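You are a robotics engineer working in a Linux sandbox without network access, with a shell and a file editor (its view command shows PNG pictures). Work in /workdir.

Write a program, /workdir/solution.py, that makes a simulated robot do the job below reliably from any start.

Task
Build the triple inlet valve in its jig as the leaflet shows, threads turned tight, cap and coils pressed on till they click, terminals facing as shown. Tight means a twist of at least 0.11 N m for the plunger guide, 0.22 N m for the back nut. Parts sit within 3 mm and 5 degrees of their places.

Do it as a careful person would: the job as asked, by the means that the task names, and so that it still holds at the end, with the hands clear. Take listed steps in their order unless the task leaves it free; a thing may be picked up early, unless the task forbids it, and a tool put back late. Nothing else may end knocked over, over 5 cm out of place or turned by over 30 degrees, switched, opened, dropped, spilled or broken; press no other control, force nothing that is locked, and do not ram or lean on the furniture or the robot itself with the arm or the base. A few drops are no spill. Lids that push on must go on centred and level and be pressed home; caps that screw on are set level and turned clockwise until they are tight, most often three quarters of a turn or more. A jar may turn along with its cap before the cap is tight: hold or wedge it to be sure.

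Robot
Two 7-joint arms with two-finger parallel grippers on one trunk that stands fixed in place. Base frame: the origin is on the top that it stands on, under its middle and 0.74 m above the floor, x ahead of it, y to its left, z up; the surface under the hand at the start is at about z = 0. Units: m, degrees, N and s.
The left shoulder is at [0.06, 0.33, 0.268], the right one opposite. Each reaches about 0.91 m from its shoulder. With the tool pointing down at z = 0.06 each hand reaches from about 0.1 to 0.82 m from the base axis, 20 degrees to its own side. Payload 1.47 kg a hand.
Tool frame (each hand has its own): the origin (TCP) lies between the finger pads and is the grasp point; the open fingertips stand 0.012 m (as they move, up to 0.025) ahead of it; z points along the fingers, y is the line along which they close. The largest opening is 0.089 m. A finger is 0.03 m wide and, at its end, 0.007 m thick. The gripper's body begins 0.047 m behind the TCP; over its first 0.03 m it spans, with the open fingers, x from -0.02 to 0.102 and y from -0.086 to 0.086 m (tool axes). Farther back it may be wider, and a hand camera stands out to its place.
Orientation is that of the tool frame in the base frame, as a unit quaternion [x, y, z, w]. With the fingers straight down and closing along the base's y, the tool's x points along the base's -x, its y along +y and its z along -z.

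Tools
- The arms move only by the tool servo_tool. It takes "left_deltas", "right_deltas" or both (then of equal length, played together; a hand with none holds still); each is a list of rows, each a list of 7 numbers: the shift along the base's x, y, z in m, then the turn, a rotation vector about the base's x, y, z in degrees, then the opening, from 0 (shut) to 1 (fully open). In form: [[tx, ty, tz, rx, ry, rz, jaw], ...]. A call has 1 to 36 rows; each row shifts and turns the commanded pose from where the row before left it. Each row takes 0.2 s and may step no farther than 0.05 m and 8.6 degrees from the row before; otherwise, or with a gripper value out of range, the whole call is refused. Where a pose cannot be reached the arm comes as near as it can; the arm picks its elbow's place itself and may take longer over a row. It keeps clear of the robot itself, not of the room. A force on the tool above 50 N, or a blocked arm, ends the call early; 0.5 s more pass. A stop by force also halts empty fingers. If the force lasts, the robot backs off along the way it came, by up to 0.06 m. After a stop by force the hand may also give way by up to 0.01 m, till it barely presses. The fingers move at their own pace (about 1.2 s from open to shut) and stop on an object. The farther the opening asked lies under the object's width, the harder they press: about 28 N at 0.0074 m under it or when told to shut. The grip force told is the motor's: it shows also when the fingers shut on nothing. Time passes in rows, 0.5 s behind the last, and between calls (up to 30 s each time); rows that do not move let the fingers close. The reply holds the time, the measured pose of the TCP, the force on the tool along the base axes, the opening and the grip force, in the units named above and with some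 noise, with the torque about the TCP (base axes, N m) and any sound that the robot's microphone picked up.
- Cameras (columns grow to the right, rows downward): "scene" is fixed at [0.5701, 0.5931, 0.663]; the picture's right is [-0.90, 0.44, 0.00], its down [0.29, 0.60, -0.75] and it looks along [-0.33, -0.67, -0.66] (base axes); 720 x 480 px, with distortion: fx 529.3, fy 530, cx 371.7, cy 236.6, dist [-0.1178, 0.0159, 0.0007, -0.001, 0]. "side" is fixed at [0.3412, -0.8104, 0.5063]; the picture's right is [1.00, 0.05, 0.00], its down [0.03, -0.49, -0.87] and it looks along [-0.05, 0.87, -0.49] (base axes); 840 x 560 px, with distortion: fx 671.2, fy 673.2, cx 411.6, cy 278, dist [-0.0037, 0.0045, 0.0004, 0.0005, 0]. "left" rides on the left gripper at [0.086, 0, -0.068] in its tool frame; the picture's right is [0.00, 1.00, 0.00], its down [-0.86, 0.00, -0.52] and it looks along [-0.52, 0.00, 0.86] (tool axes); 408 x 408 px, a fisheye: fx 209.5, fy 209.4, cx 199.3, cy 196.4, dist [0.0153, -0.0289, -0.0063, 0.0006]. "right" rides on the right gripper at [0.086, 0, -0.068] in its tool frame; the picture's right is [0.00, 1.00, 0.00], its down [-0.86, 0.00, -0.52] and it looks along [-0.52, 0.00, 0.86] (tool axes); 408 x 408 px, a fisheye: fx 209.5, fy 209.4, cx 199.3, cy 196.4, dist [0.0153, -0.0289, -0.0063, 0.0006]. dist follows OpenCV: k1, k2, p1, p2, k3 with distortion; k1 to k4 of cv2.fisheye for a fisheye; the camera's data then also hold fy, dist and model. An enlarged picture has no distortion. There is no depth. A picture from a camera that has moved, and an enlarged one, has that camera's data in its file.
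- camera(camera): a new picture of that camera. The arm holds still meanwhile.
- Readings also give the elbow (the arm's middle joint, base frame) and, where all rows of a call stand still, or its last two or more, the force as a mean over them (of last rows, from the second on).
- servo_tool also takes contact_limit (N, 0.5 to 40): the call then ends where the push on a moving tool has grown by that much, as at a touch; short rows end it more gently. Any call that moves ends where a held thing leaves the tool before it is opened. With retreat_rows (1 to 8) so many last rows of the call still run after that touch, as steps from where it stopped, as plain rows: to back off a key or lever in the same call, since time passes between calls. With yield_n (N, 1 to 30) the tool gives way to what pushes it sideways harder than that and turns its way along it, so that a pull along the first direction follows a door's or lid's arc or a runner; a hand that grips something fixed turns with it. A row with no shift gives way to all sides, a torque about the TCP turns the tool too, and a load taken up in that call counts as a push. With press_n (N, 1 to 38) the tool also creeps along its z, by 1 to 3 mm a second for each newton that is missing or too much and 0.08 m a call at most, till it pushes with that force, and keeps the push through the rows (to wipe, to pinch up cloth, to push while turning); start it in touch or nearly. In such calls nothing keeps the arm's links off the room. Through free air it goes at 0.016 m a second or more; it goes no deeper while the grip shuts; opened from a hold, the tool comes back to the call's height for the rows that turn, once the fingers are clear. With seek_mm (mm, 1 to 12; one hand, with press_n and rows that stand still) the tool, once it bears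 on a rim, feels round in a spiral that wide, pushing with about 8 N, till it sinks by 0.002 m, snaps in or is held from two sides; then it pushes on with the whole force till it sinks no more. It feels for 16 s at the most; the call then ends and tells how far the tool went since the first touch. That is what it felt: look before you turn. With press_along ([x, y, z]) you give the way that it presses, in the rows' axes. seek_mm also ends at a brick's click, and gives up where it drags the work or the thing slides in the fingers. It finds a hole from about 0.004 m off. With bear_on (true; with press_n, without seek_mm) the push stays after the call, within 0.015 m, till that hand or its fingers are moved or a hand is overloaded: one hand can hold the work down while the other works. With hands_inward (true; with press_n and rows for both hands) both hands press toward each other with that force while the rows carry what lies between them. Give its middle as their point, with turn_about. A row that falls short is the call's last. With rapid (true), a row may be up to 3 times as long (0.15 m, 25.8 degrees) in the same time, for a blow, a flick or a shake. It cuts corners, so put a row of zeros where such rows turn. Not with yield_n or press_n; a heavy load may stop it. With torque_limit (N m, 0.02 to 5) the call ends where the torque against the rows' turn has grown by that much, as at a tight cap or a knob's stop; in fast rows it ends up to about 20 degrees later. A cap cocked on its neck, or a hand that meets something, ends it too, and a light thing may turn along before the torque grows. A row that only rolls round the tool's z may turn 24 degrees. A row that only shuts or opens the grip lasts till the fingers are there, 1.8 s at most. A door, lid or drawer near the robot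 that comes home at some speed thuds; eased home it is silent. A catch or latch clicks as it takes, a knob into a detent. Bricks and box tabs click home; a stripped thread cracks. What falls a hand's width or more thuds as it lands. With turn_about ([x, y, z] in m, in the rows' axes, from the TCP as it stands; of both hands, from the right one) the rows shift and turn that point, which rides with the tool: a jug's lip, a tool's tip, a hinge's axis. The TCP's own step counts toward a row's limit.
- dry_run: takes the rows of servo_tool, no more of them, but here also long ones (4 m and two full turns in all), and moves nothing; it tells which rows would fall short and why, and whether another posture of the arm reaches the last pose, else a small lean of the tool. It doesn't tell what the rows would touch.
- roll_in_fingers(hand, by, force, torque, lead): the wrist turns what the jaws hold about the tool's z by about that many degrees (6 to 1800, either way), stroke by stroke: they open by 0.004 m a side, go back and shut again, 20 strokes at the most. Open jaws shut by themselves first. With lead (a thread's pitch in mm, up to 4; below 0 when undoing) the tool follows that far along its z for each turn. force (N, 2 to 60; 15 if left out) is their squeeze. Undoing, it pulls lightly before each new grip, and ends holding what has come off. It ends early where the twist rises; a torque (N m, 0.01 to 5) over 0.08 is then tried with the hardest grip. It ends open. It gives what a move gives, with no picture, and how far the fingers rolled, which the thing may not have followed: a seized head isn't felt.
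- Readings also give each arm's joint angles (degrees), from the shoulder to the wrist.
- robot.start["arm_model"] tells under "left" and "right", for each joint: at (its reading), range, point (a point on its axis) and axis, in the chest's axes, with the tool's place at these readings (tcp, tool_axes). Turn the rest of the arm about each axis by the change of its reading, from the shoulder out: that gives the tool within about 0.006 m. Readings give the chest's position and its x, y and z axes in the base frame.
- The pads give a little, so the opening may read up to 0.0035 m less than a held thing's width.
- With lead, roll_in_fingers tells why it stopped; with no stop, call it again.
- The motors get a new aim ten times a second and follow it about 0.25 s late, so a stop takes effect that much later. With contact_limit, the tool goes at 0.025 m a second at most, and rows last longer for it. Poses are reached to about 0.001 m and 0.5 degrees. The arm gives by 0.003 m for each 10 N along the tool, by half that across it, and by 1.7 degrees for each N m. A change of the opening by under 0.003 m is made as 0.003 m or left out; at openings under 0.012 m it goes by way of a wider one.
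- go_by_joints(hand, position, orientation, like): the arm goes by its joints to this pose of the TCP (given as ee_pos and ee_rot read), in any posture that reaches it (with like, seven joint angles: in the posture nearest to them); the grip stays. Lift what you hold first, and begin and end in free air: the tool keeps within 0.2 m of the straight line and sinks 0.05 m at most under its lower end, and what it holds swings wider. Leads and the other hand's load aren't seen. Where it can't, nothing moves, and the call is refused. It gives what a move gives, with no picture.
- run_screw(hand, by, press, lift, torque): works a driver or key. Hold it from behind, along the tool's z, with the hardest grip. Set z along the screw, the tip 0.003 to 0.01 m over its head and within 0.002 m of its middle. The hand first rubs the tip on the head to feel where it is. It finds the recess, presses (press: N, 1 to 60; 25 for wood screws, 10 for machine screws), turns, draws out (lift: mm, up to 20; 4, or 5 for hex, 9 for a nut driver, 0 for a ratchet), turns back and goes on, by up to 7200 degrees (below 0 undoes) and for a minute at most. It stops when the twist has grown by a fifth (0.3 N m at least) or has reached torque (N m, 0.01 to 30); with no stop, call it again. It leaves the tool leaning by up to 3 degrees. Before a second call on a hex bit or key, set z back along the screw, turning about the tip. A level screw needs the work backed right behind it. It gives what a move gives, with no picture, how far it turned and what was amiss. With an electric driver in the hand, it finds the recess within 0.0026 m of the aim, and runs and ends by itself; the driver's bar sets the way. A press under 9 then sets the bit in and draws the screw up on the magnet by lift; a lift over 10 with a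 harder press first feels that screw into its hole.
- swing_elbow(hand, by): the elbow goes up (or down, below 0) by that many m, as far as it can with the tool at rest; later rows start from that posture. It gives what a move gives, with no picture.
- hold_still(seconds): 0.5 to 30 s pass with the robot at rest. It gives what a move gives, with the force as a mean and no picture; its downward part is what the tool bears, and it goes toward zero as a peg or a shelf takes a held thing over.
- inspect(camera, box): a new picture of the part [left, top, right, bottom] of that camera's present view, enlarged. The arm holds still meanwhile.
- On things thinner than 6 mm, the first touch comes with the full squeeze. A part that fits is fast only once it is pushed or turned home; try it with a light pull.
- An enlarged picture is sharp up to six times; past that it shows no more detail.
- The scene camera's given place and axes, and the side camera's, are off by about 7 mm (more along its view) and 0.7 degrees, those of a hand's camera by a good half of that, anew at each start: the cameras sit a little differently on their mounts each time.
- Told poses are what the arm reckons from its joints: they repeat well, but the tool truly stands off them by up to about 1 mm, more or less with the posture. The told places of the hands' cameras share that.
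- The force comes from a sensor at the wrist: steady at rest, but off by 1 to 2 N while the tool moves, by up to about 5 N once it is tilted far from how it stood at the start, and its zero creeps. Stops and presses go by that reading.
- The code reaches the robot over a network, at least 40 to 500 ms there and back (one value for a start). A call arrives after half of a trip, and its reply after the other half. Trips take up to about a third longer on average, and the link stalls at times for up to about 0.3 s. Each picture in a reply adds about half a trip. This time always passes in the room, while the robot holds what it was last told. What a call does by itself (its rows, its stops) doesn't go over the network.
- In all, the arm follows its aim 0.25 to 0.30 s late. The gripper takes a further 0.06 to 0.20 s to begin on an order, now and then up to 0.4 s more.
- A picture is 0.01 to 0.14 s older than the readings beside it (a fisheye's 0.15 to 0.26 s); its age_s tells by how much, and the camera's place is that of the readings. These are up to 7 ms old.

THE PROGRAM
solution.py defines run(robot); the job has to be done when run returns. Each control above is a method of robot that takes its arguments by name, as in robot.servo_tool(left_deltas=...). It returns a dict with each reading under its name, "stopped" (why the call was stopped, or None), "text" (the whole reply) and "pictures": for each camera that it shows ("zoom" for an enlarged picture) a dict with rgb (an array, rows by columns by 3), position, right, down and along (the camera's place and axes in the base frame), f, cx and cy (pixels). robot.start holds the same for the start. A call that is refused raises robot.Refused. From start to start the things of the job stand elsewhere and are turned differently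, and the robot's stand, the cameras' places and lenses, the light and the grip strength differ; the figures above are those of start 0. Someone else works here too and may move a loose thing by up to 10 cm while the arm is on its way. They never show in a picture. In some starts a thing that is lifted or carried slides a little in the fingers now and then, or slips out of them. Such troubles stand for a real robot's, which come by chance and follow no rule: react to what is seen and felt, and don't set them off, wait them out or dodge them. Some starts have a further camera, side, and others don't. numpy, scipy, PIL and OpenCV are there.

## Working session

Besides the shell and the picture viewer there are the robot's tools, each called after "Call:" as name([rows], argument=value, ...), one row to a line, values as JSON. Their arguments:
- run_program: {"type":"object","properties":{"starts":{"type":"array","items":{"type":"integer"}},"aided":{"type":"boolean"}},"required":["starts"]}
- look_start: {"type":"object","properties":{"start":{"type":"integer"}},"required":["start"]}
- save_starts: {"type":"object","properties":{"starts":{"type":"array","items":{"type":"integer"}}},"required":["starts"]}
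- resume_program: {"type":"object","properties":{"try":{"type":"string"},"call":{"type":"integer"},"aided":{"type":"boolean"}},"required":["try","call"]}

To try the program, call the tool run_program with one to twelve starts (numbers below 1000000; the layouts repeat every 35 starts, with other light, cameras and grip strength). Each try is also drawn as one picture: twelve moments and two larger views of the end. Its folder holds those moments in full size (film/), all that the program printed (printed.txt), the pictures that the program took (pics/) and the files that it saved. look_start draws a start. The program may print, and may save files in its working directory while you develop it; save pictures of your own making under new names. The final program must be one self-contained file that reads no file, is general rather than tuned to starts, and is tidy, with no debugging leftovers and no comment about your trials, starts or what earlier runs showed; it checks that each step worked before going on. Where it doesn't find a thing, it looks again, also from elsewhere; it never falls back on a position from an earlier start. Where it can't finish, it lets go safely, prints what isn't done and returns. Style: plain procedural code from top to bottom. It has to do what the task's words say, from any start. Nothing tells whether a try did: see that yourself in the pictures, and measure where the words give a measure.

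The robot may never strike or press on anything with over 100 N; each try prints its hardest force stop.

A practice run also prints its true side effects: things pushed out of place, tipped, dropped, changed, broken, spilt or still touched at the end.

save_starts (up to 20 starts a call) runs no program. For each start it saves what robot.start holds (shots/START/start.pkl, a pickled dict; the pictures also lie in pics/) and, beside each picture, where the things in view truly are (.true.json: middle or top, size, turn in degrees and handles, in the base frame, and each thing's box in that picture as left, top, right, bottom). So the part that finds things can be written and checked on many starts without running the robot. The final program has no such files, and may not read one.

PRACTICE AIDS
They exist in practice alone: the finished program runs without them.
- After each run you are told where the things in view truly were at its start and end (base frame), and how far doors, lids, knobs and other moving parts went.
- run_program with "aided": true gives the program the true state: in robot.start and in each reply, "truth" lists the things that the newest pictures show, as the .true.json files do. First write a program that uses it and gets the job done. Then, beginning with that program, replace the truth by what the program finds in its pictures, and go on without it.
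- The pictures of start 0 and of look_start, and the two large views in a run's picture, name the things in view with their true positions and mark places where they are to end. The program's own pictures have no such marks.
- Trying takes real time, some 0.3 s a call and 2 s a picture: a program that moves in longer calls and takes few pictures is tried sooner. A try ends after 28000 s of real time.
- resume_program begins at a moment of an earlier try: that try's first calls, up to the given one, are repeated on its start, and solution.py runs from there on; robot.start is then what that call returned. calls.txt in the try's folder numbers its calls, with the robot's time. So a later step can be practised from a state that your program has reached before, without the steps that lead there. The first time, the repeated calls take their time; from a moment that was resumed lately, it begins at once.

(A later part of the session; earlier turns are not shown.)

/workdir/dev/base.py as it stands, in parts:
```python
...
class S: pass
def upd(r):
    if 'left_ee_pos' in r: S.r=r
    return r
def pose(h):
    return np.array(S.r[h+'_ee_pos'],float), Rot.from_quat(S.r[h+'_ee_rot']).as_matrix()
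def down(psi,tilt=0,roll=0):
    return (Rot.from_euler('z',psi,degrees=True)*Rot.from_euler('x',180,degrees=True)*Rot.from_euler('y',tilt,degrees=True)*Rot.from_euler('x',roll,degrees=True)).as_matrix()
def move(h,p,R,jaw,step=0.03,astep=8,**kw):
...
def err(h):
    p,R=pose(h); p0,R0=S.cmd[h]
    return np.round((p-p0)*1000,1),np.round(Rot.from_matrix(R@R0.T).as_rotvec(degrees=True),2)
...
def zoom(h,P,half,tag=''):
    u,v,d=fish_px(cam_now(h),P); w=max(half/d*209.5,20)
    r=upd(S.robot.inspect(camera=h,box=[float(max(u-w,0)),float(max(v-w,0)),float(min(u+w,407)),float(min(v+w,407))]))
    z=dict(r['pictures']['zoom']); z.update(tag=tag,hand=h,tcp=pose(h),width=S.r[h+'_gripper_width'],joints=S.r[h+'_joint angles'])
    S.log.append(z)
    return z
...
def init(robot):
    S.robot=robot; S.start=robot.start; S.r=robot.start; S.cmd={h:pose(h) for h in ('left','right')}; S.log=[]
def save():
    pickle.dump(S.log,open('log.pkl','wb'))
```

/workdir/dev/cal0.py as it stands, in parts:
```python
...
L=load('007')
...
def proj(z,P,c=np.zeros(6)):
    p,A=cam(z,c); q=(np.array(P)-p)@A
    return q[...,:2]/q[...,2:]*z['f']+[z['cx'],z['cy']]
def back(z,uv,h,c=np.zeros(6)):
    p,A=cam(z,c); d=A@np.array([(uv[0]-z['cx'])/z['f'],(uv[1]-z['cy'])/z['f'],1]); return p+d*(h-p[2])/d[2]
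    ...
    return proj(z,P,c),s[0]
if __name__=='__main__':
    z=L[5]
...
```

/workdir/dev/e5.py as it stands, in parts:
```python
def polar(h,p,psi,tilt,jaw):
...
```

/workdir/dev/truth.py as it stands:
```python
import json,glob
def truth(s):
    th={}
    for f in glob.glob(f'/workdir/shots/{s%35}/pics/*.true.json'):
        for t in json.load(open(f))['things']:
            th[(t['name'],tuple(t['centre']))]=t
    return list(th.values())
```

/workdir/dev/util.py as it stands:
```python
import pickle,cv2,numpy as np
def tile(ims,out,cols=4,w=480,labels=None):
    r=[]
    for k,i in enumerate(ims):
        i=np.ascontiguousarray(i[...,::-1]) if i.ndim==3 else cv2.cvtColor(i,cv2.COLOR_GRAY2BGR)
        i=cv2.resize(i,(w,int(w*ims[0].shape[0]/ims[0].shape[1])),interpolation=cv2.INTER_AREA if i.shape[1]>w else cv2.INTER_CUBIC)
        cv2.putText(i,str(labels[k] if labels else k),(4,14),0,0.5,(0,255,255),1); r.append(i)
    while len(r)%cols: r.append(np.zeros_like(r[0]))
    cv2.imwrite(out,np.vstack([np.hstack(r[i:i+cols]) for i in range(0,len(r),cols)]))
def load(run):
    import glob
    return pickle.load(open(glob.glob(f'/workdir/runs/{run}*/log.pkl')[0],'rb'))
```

View /workdir/dev/a.png

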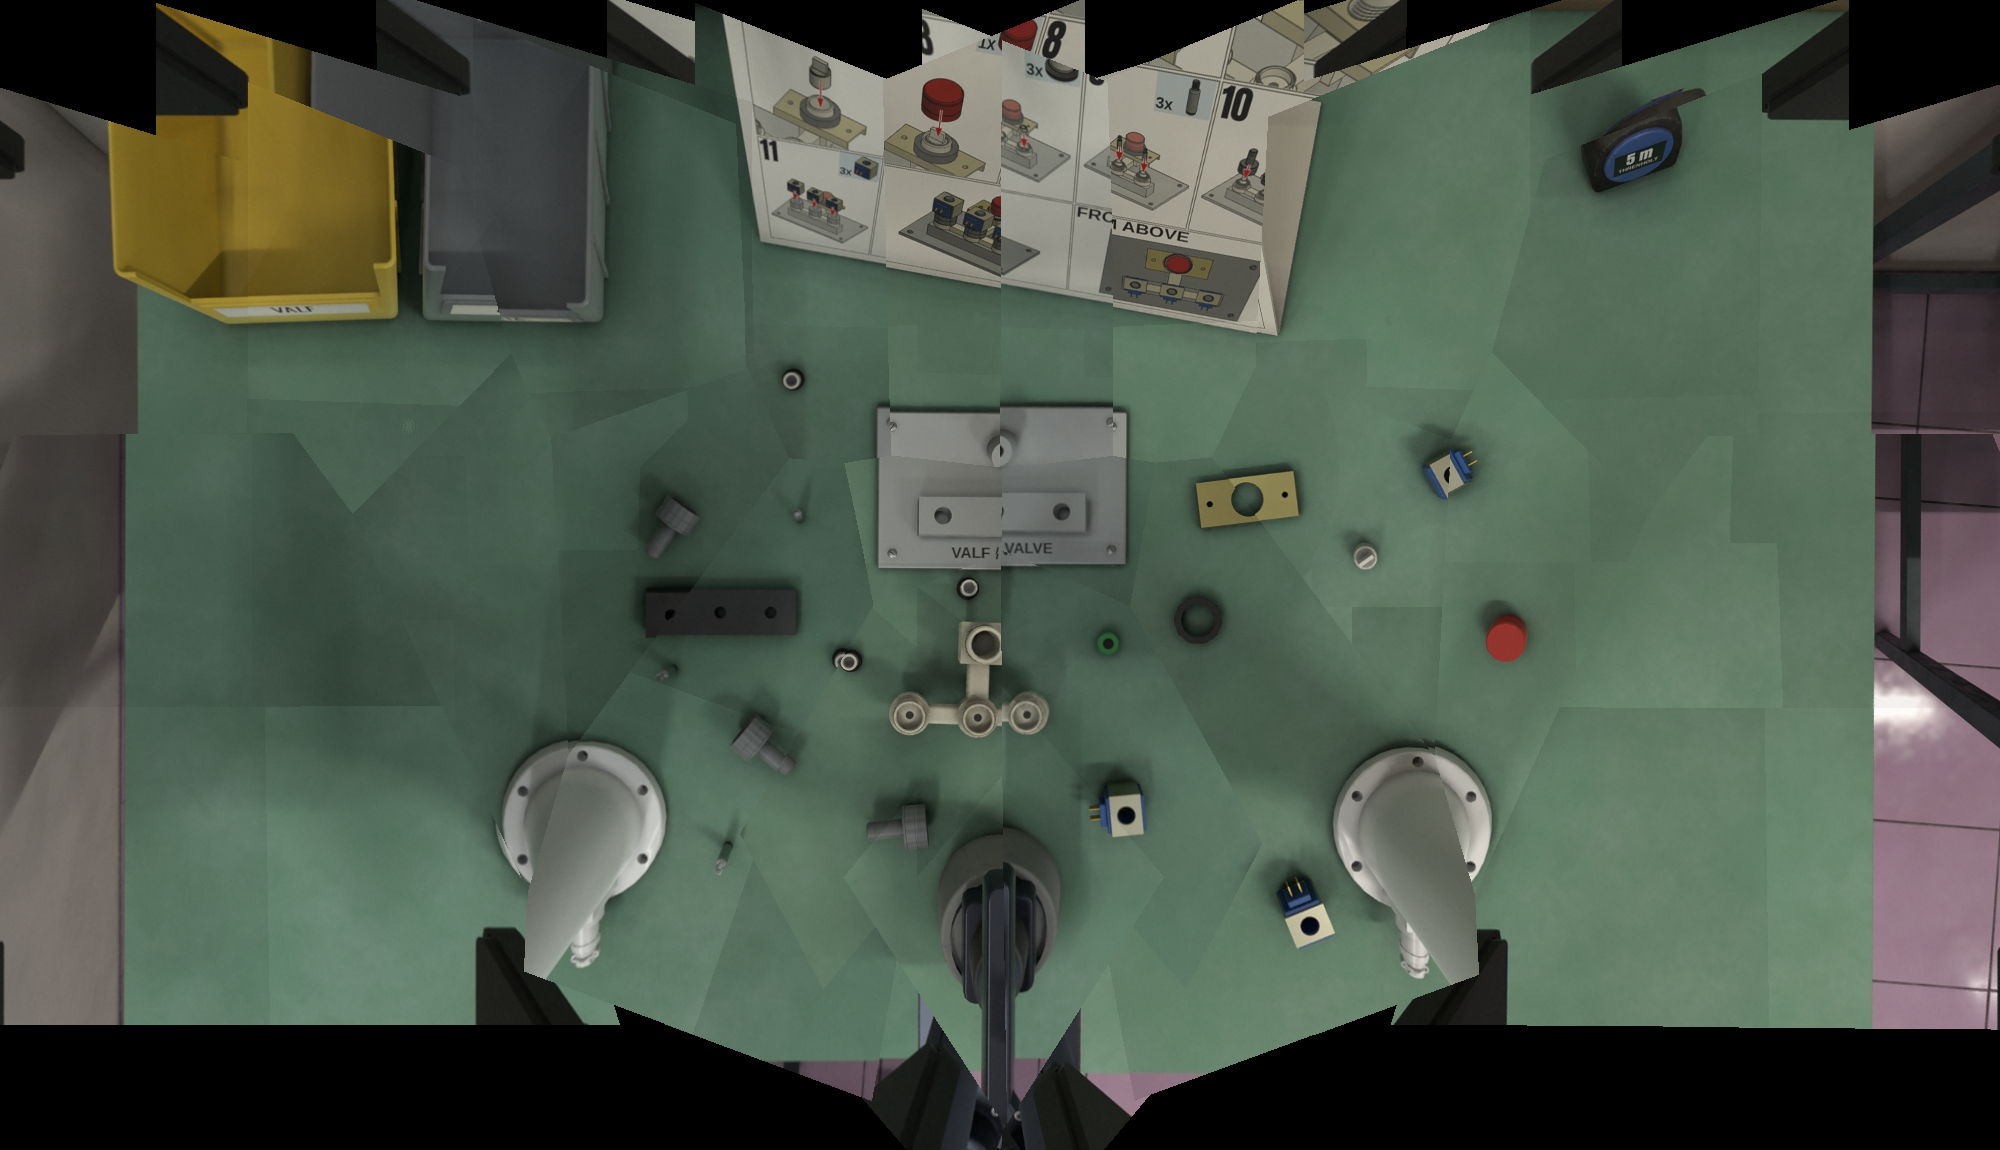

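View /workdir/dev/b.png

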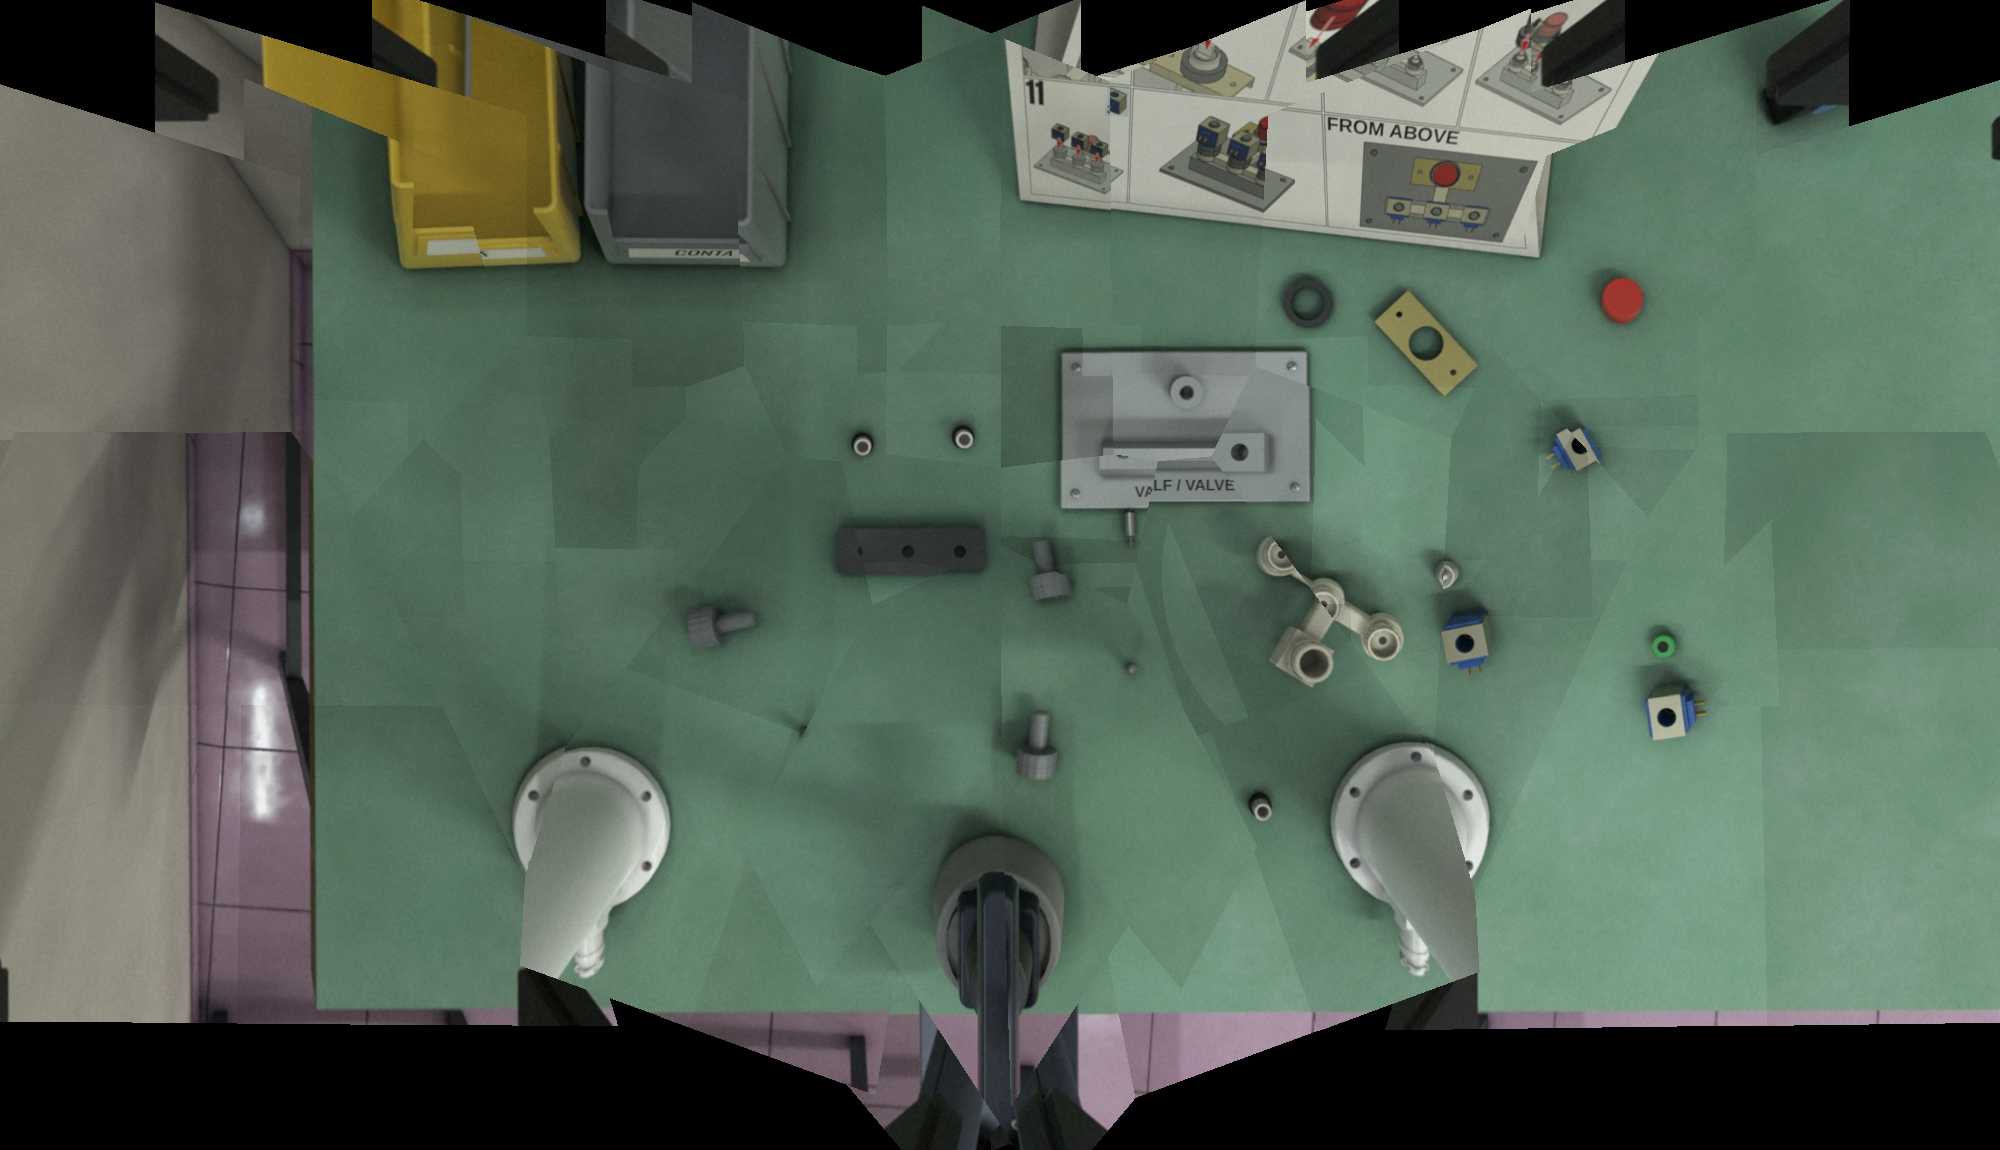

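```bash
cd /workdir; cat > dev/prof.py <<'E'
import sys; sys.path.insert(0,'/workdir/dev')
from cal0 import *
from scipy.ndimage import map_coordinates
from scipy.optimize import minimize
CL=np.load('/workdir/dev/cal_left0.npy')
def grads(z,s=1.0):
    g=cv2.GaussianBlur(np.log(z['rgb'].astype(np.float32)+15),(0,0),s)
    return cv2.Sobel(g,cv2.CV_32F,1,0)/8,cv2.Sobel(g,cv2.CV_32F,0,1)/8
G={}
def resp(i,uv,n):
    if i not in G: G[i]=grads(L[i])
    gx,gy=G[i]; sh=uv.shape[:-1]; u=uv[...,0].astype(np.float32).reshape(-1,sh[-1]); v=uv[...,1].astype(np.float32).reshape(-1,sh[-1])
    a=cv2.remap(gx,u,v,cv2.INTER_CUBIC).reshape(*sh,3); b=cv2.remap(gy,u,v,cv2.INTER_CUBIC).reshape(*sh,3)
    m=np.linalg.norm(a*n[...,:1]+b*n[...,1:],axis=-1); t=np.linalg.norm(a*n[...,1:]-b*n[...,:1],axis=-1)
    m=np.maximum(m-2*t,0)
    return np.sqrt(m)
def ev(idx,C,rs,zs,c,R=np.eye(3),n=48):
    a=np.arange(n)*2*np.pi/n; D=np.c_[np.cos(a),np.sin(a),0*a]@R.T; T=np.c_[-np.sin(a),np.cos(a),0*a]@R.T
    E=0
    for i in idx:
        P=(np.array(C)+rs[...,None,None]*D+zs[...,None,None]*R[:,2])/1000
        uv=proj(L[i],P,c); t=proj(L[i],P+T*1e-4,c)-uv; t/=np.linalg.norm(t,axis=-1,keepdims=True)
        E=E+resp(i,uv,np.stack([-t[...,1],t[...,0]],-1)).mean(-1)
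    return E/len(idx)
def centre(idx,C,rings,c,rng=2):
    r=np.array([q[0] for q in rings],float); z=np.array([q[1] for q in rings],float)
    best=max(((ev(idx,[C[0]+dx,C[1]+dy,0],r,z,c).sum(),dx,dy) for dx in np.arange(-rng,rng+.01,.5) for dy in np.arange(-rng,rng+.01,.5)))
    x0=np.r_[C[0]+best[1],C[1]+best[2],r,z]; k=len(r)
    o=minimize(lambda x:-ev(idx,[x[0],x[1],0],x[2:2+k],x[2+k:],c).sum(),x0,method='Nelder-Mead',options=dict(initial_simplex=np.vstack([x0,x0+np.eye(len(x0))*0.3]),xatol=0.01,fatol=1e-5))
    print(np.round(o.x,2)); return [o.x[0],o.x[1],0]
def emap(idx,C,rmax,z0,z1,c,R=np.eye(3),st=0.1):
    rs,zs=np.meshgrid(np.arange(0,rmax,st),np.arange(z1,z0,-st)); E=np.vstack([ev(idx,C,rs[k:k+40],zs[k:k+40],c,R) for k in range(0,len(rs),40)])
    from scipy.ndimage import maximum_filter,gaussian_filter
    E=gaussian_filter(E,0.7); pk=(E==maximum_filter(E,(9,5)))&(E>0.45*E.max())
    print(sorted([(round(float(zs[p]),1),round(float(rs[p]),1),round(float(E[p]),2)) for p in zip(*np.nonzero(pk))]))
    im=cv2.applyColorMap((E/E.max()*255).astype(np.uint8),cv2.COLORMAP_INFERNO); s=2.5; im=cv2.resize(im,None,fx=s,fy=s,interpolation=cv2.INTER_CUBIC)
    for r in range(0,int(rmax)+1,2): cv2.putText(im,str(r),(int(r/st*s)-4,12),0,0.35,(0,255,0)); cv2.line(im,(int(r/st*s),14),(int(r/st*s),20),(0,255,0))
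    for z in range(int(z0)+1,int(z1)):
        if z%2==0: cv2.putText(im,str(z),(0,int((z1-z)/st*s)+4),0,0.35,(0,255,0))
    return im
def side(ims,out):
    h=max(i.shape[0] for i in ims); cv2.imwrite(out,np.hstack([np.pad(i,((0,h-i.shape[0]),(0,6),(0,0))) for i in ims]))
if __name__=='__main__':
    ims=[]
    C=centre([28,31,34,37,40,43,46],[252.8,4.5],[(2.9,36.5)],CL); ims.append(emap([28,31,34,37,40,43,46],C,18,18,50,CL))
    C=centre([27,30,33,36,39,42,45],[198,9.7],[(9.7,62),(12.5,62)],CL); ims.append(emap([27,30,33,36,39,42,45],C,18,30,66,CL))
    import truth
    print([(t['name'],t['centre']) for t in truth.truth(0)])
    for i in (48,52,56,68,72,76,80,84): print(i,np.round(back(L[i],(204,204),0.01)*1000))
    side(ims,'dev/a.png')
E
python3 dev/prof.py
```

```text
[252.82   4.44   2.9   36.73]
[(34.1, 15.2, 0.24), (36.7, 2.9, 0.52), (41.7, 9.5, 0.33), (41.8, 11.5, 0.39)]
[198.04   9.7    9.42  12.62  61.7   61.51]
[(53.0, 12.5, 0.24), (53.9, 13.2, 0.25), (54.5, 12.6, 0.25), (59.2, 13.4, 0.24), (61.5, 12.6, 0.32), (61.7, 9.4, 0.51), (63.0, 11.8, 0.26)]
[('triple valve body', [0.227, 0.007, 0.031]), ('valve diaphragm', [0.184, 0.13, 0.007]), ('valve plunger', [0.166, 0.18, 0.015]), ('valve diaphragm', [0.337, 0.123, 0.007]), ('valve plunger', [0.395, 0.151, 0.015]), ('valve diaphragm', [0.437, 0.106, 0.007]), ('valve plunger', [0.33, -0.216, 0.015]), ('valve bracket', [0.329, -0.311, 0.005]), ('flow limiter', [0.436, -0.276, 0.006]), ('basket filter', [0.297, -0.185, 0.012]), ('plunger guide', [0.273, 0.284, 0.015]), ('valve coil', [0.424, -0.207, 0.013]), ('plunger guide', [0.107, 0.234, 0.015]), ('valve coil', [0.117, 0.053, 0.013]), ('plunger guide', [0.397, 0.26, 0.015]), ('valve coil', [0.092, -0.048, 0.013])]
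48 [336. 123.  10.]
52 [393. 153.  10.]
56 [395. 261.  10.]
68 [ 423. -207.   10.]
72 [ 435. -275.   10.]
76 [ 329. -310.   10.]
80 [ 296. -185.   10.]
84 [ 245. -308.   10.]
```

View /workdir/dev/a.png

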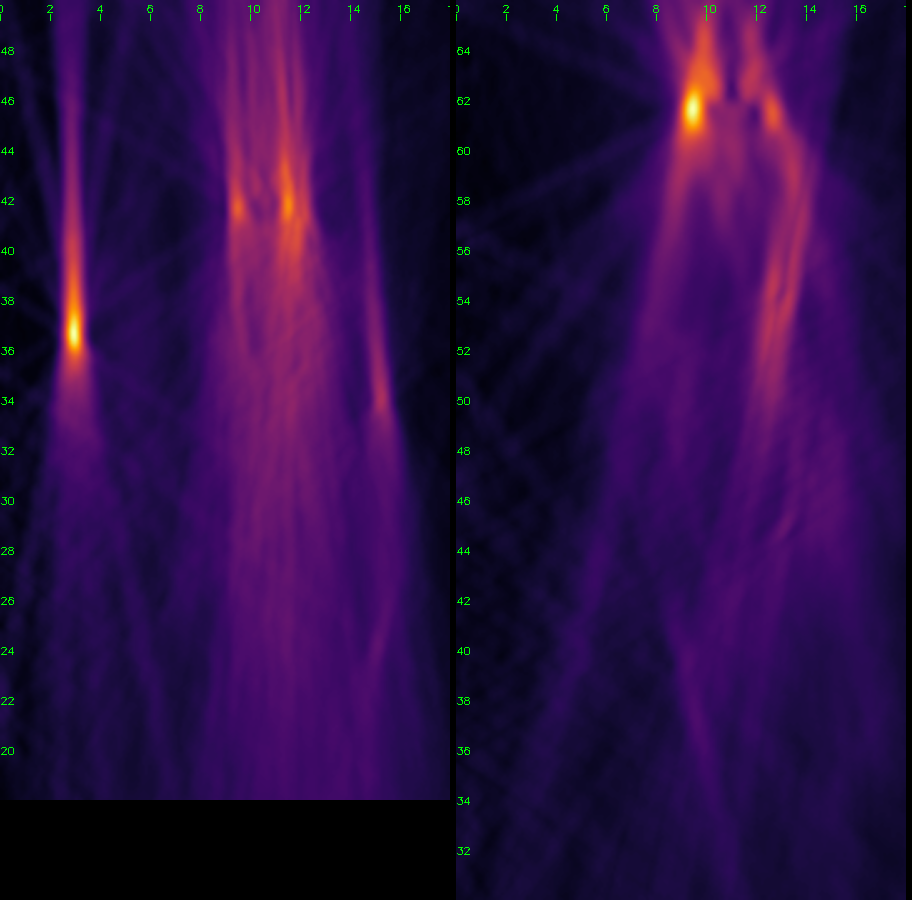

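```bash
cd /workdir; python3 - <<'E'
import sys; sys.path.insert(0,'/workdir/dev')
from cal0 import *
import truth
print(back(L[87],(280*408/280*(1330-1120)/280,(1295-1120)*408/280),0.018), back(L[85],((738-560)*408/280,(1280-1120)*408/280),0.010))
for t in truth.truth(0): print(t['name'],t['centre'],t['yaw'],t['size'])
E
cat > dev/e6.py <<'E'
def goto(p,psi,tilt,jaw,**kw):
    return move('right',p,down(psi,tilt),jaw,**kw)
def tip(w): return (25.2-55+np.sqrt(55**2-(w/2-9)**2))/1000
def shot(tag,half,ahead):
    c=S.start['pictures']['side']; p,R=pose('right'); d=p+R[:,2]*ahead-np.array(c['position'])
    x,y,z=d@np.array(c['right']),d@np.array(c['down']),d@np.array(c['along'])
    u=c['cx']+c['f']*x/z; v=c['cy']+c['f']*y/z; w=half/z*c['f']
    r=S.robot.inspect(camera='side',box=[float(u-w*1.5),float(v-w),float(u+w*1.5),float(v+w)])
    z=dict(r['pictures']['zoom']); z.update(tag=tag,hand='side',tcp=pose('right'),width=S.r['right_gripper_width']); S.log.append(z)
def run(robot):
    init(robot); S.ang={h:(-180 if robot.start[h+'_joint angles'][6]*s<0 else 180,0) for h,s in (('left',1),('right',-1))}
    polar('left',[0.25,0.6,0.3],-30,0,1)
    polar('right',[0.33,-0.25,0.25],0,0,1)
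    for name,x,y,psi,w,zt,half in (('dia',.337,.123,0,13,.008,.03),('plu',.330,-.216,0,8,.012,.03),('gui',.397,.26,None,12,.010,.04),('coil',.424,-.207,None,31,.016,.04),('lim',.436,-.276,0,18,.006,.03),('fil',.297,-.185,0,18,.008,.03),('nut',CN[0],CN[1],0,37,.005,.035),('cap',CC[0],CC[1],0,30,.012,.035),('bra',.329,-.311,62,36,.004,.055),('body',.198,.0097,-5,30,.036,.085)):
        if name=='gui': psi=GP; x+=0.01*np.cos(np.radians(GY)); y+=0.01*np.sin(np.radians(GY))
        if name=='coil': psi=CP
        o=(w+16)/88.7; z=zt+tip(w)
        goto([x,y,0.17],psi,0,o); goto([x,y,z+0.02],psi,0,o); goto([x,y,z],psi,0,o,contact_limit=5)
        r=upd(robot.servo_tool(right_deltas=[[0,0,0,0,0,0,0]]*2)); print(name,r['right_gripper_width'],r['right_gripper_force'],err('right')[0])
        P=S.cmd['right']; zoom('right',[x,y,zt],0.035+half/3,name+'_held')
        goto([x,y,0.2],psi,0,0); goto([0.36,-0.42,0.33],0,0,0)
        R=Rot.from_euler('x',-25,degrees=True).as_matrix()
        for k,(a,ps) in enumerate(((-25,0),(-25,90),(-80,90))):
            move('right',[0.36,-0.45,0.33],Rot.from_euler('x',a,degrees=True).as_matrix()@down(ps),0); shot(name+str(k),half,0.03)
        r=upd(robot.hold_still(seconds=0.5))
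        goto([0.36,-0.42,0.33],0,0,0); r=upd(robot.hold_still(seconds=1)); print(r['right_contact_force'],r['right_gripper_width'])
        goto([x,y,0.2],psi,0,0); goto([x,y,z+0.01],psi,0,0); goto([x,y,z],psi,0,0,contact_limit=4); upd(robot.servo_tool(right_deltas=[[0,0,0,0,0,0,o]]*2)); goto([x,y,0.17],psi,0,o)
    save()
E
```

```text
[ 0.12224908 -0.25302073  0.018     ] [ 0.24994355 -0.31640852  0.01      ]
triple valve body [0.227, 0.007, 0.031] 85.0 [0.13, 0.085, 0.062]
valve diaphragm [0.184, 0.13, 0.007] 35.0 [0.018, 0.018, 0.013]
valve plunger [0.166, 0.18, 0.015] 13.0 [0.008, 0.008, 0.03]
valve diaphragm [0.337, 0.123, 0.007] 153.0 [0.018, 0.018, 0.013]
valve plunger [0.395, 0.151, 0.015] 31.0 [0.008, 0.008, 0.03]
valve diaphragm [0.437, 0.106, 0.007] 100.0 [0.018, 0.018, 0.013]
valve plunger [0.33, -0.216, 0.015] -111.0 [0.008, 0.008, 0.03]
valve bracket [0.329, -0.311, 0.005] 62.0 [0.08, 0.036, 0.009]
flow limiter [0.436, -0.276, 0.006] -42.0 [0.018, 0.018, 0.011]
basket filter [0.297, -0.185, 0.012] -65.0 [0.018, 0.018, 0.023]
plunger guide [0.273, 0.284, 0.015] -157.0 [0.031, 0.031, 0.047]
valve coil [0.424, -0.207, 0.013] 31.0 [0.031, 0.043, 0.026]
plunger guide [0.107, 0.234, 0.015] -2.0 [0.031, 0.031, 0.047]
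valve coil [0.117, 0.053, 0.013] -148.0 [0.031, 0.043, 0.026]
plunger guide [0.397, 0.26, 0.015] 114.0 [0.031, 0.031, 0.047]
valve coil [0.092, -0.048, 0.013] 93.0 [0.031, 0.043, 0.026]
```

```bash
cd /workdir; sed -i "s/('cap',CC\[0\],CC\[1\],0,30,.012,.035),//" dev/e6.py; (cat dev/base.py; echo "CN=(0.2505,-0.3165);GP=-66;GY=114;CP=-59"; cat dev/e6.py) > solution.py
```

```text
(no output)
```

Call:
run_program(starts=[0], aided=true)

```text
start 0: the program crashed; ended at 0 s after 0 calls; force stops 0; side effects: none; picture: runs/011_start0/film.png
truly, at the start (base frame, m): triple valve body middle [0.227, 0.007, 0.031], turned 85.0 degrees; valve diaphragm middle [0.184, 0.13, 0.007], turned 35.0 degrees; valve plunger middle [0.166, 0.18, 0.015], turned 13.0 degrees; valve diaphragm middle [0.337, 0.123, 0.007], turned 153.0 degrees; valve plunger middle [0.395, 0.151, 0.015], turned 31.0 degrees; valve diaphragm middle [0.437, 0.106, 0.007], turned 100.0 degrees; valve plunger middle [0.33, -0.216, 0.015], turned -111.0 degrees; valve bracket middle [0.329, -0.311, 0.005], turned 62.0 degrees; flow limiter middle [0.436, -0.276, 0.006], turned -42.0 degrees; basket filter middle [0.297, -0.185, 0.012], turned -65.0 degrees; plunger guide middle [0.273, 0.284, 0.015], turned -157.0 degrees; valve coil middle [0.424, -0.207, 0.013], turned 31.0 degrees; plunger guide middle [0.107, 0.234, 0.015], turned -2.0 degrees; valve coil middle [0.117, 0.053, 0.013], turned -148.0 degrees; plunger guide middle [0.397, 0.26, 0.015], turned 114.0 degrees; valve coil middle [0.092, -0.048, 0.013], turned 93.0 degrees
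truly, at the end (base frame, m): triple valve body middle [0.227, 0.007, 0.031], turned 85.0 degrees; valve diaphragm middle [0.184, 0.13, 0.007], turned 35.0 degrees; valve plunger middle [0.166, 0.18, 0.015], turned 13.0 degrees; valve diaphragm middle [0.337, 0.123, 0.007], turned 153.0 degrees; valve plunger middle [0.395, 0.151, 0.015], turned 31.0 degrees; valve diaphragm middle [0.437, 0.106, 0.007], turned 100.0 degrees; valve plunger middle [0.33, -0.216, 0.015], turned -111.0 degrees; valve bracket middle [0.329, -0.311, 0.005], turned 62.0 degrees; flow limiter middle [0.436, -0.276, 0.006], turned -42.0 degrees; basket filter middle [0.297, -0.185, 0.012], turned -65.0 degrees; plunger guide middle [0.273, 0.284, 0.015], turned -157.0 degrees; valve coil middle [0.424, -0.207, 0.013], turned 31.0 degrees; plunger guide middle [0.107, 0.234, 0.015], turned -2.0 degrees; valve coil middle [0.117, 0.053, 0.013], turned -148.0 degrees; plunger guide middle [0.397, 0.26, 0.015], turned 114.0 degrees; valve coil middle [0.092, -0.048, 0.013], turned 93.0 degrees
Traceback (most recent call last):
  File "solution.py", line 62, in run
    polar('left',[0.25,0.6,0.3],-30,0,1)
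    ^^^^^
NameError: name 'polar' is not defined
```

```bash
cd /workdir; sed -n '/^def polar/,/^def run/p' dev/e5.py | sed '$d' > dev/polar.py; (cat dev/base.py dev/polar.py; echo "CN=(0.2505,-0.3165);GP=-66;GY=114;CP=-59"; cat dev/e6.py) > solution.py; python3 -m pyflakes solution.py 2>&1 | head
```

```text
python3.13: No module named pyflakes
```

Call:
run_program(starts=[0], aided=true)

```text
start 0: the program ran to its end; ended at 377 s after 191 calls; force stops 0; side effects: none; picture: runs/012_start0/film.png
truly, at the start (base frame, m): triple valve body middle [0.227, 0.007, 0.031], turned 85.0 degrees; valve diaphragm middle [0.184, 0.13, 0.007], turned 35.0 degrees; valve plunger middle [0.166, 0.18, 0.015], turned 13.0 degrees; valve diaphragm middle [0.337, 0.123, 0.007], turned 153.0 degrees; valve plunger middle [0.395, 0.151, 0.015], turned 31.0 degrees; valve diaphragm middle [0.437, 0.106, 0.007], turned 100.0 degrees; valve plunger middle [0.33, -0.216, 0.015], turned -111.0 degrees; valve bracket middle [0.329, -0.311, 0.005], turned 62.0 degrees; flow limiter middle [0.436, -0.276, 0.006], turned -42.0 degrees; basket filter middle [0.297, -0.185, 0.012], turned -65.0 degrees; plunger guide middle [0.273, 0.284, 0.015], turned -157.0 degrees; valve coil middle [0.424, -0.207, 0.013], turned 31.0 degrees; plunger guide middle [0.107, 0.234, 0.015], turned -2.0 degrees; valve coil middle [0.117, 0.053, 0.013], turned -148.0 degrees; plunger guide middle [0.397, 0.26, 0.015], turned 114.0 degrees; valve coil middle [0.092, -0.048, 0.013], turned 93.0 degrees
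truly, at the end (base frame, m): triple valve body middle [0.227, 0.007, 0.031], turned 85.0 degrees; valve diaphragm middle [0.184, 0.13, 0.007], turned 35.0 degrees; valve plunger middle [0.166, 0.18, 0.015], turned 13.0 degrees; valve diaphragm middle [0.338, 0.123, 0.007], turned 157.0 degrees; valve plunger middle [0.395, 0.151, 0.015], turned 31.0 degrees; valve diaphragm middle [0.437, 0.106, 0.007], turned 100.0 degrees; valve plunger middle [0.331, -0.216, 0.015], turned -110.0 degrees; valve bracket middle [0.329, -0.311, 0.005], turned 62.0 degrees; flow limiter middle [0.436, -0.277, 0.006], turned -41.0 degrees; basket filter middle [0.297, -0.185, 0.012], turned -64.0 degrees; plunger guide middle [0.273, 0.284, 0.015], turned -157.0 degrees; valve coil middle [0.424, -0.209, 0.013], turned 32.0 degrees; plunger guide middle [0.107, 0.234, 0.015], turned -2.0 degrees; valve coil middle [0.117, 0.053, 0.013], turned -148.0 degrees; plunger guide middle [0.391, 0.261, 0.012], turned 170.0 degrees; valve coil middle [0.092, -0.048, 0.013], turned 93.0 degrees
dia 0.0072 28.0 [-0.6 -0.2 -0.6]
[-0.3, -0.3, 0.1] 0.0072
plu 0.008 27.2 [-1.   0.2 -0.8]
[-0.1, -0.2, 0.0] 0.008
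gui 0.0127 27.4 [-0.6 -0.1 -0.4]
[0.0, -0.2, -0.1] 0.0127
coil 0.0308 28.0 [-1.6 -0.4 -0. ]
[-0.1, -0.2, -0.2] 0.0308
lim 0.0181 27.6 [-1.4 -0.6 -0.2]
[-0.2, -0.4, 0.3] 0.0181
fil 0.0181 27.3 [-1.8 -0.1 -0.6]
[0.1, -0.1, 0.4] 0.0181
nut 0.0359 28.1 [-1.6 -0.3 -0.2]
[-0.1, -0.3, 0.2] 0.0359
stopped stopped in row 2 (right hand): the force on the tool changed by as much as was asked; the commanded pose now lies on the row's line, as far along as the tool got time: 292.4
left_ee_pos: [0.2499, 0.5996, 0.2999]
left_ee_rot: [0.966, -0.258, -0.001, 0.0]
left_contact_force: [0.0, -0.1, -0.5]
left_torque: [0.0, 0.03, 0.0]
left_gripper_width: 0.0887
left_gripper_force: 0.0
left_joint angles: [-17.0, -34.4, -29.0, 131.8, -16.3, 79.6, -68.5]
left_elbow: [-0.0699, 0.317, 0.5359]
right_ee_pos: [0.2489, -0.317, 0.0291]
right_ee_rot: [1.0, 0.006, -0.006, 0.004]
right_contact_force: [-0.2, -0.2, 0.6]
right_torque: [0.02, -0.01, 0.01]
right_gripper_width: 0.0359
right_gripper_force: 28.2
right_joint angles: [42.0, -46.3, -63.0, 179.8, -62.7, 47.2, 40.9]
right_elbow: [-0.054, -0.495, 0.4882]
right joints allow a turn about the tool's z of: [30.0, -220.0]
chest position: [-0.0001, -0.0, 0.2679]
chest axes: [[1.0, 0.0, 0.0], [0.0, 1.0, 0.0], [0.0, 0.0, 1.0]]
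stopped in row 2 (right hand): the force on the tool changed by as much as was asked; the commanded pose now lies on the row's line, as far along as the tool got
bra 0.0359 28.0 [-0.3 -0.1  0.4]
[0.0, -0.3, 0.0] 0.0359
body 0.03 27.8 [0.5 0.1 0.6]
[-0.2, -0.4, -0.5] 0.03
```

```bash
cd /workdir; python3 -c "
import sys; sys.path.insert(0,'dev')
from util import *
L=load('012')
S=[z for z in L if z['hand']=='side']
tile([z['rgb'] for z in S],'dev/a.png',cols=6,w=330,labels=[z['tag'] for z in S])
S=[z for z in L if z['hand']!='side']
tile([z['rgb'] for z in S],'dev/b.png',cols=5,w=380,labels=[z['tag'] for z in S])
"
```

```text
(no output)
```

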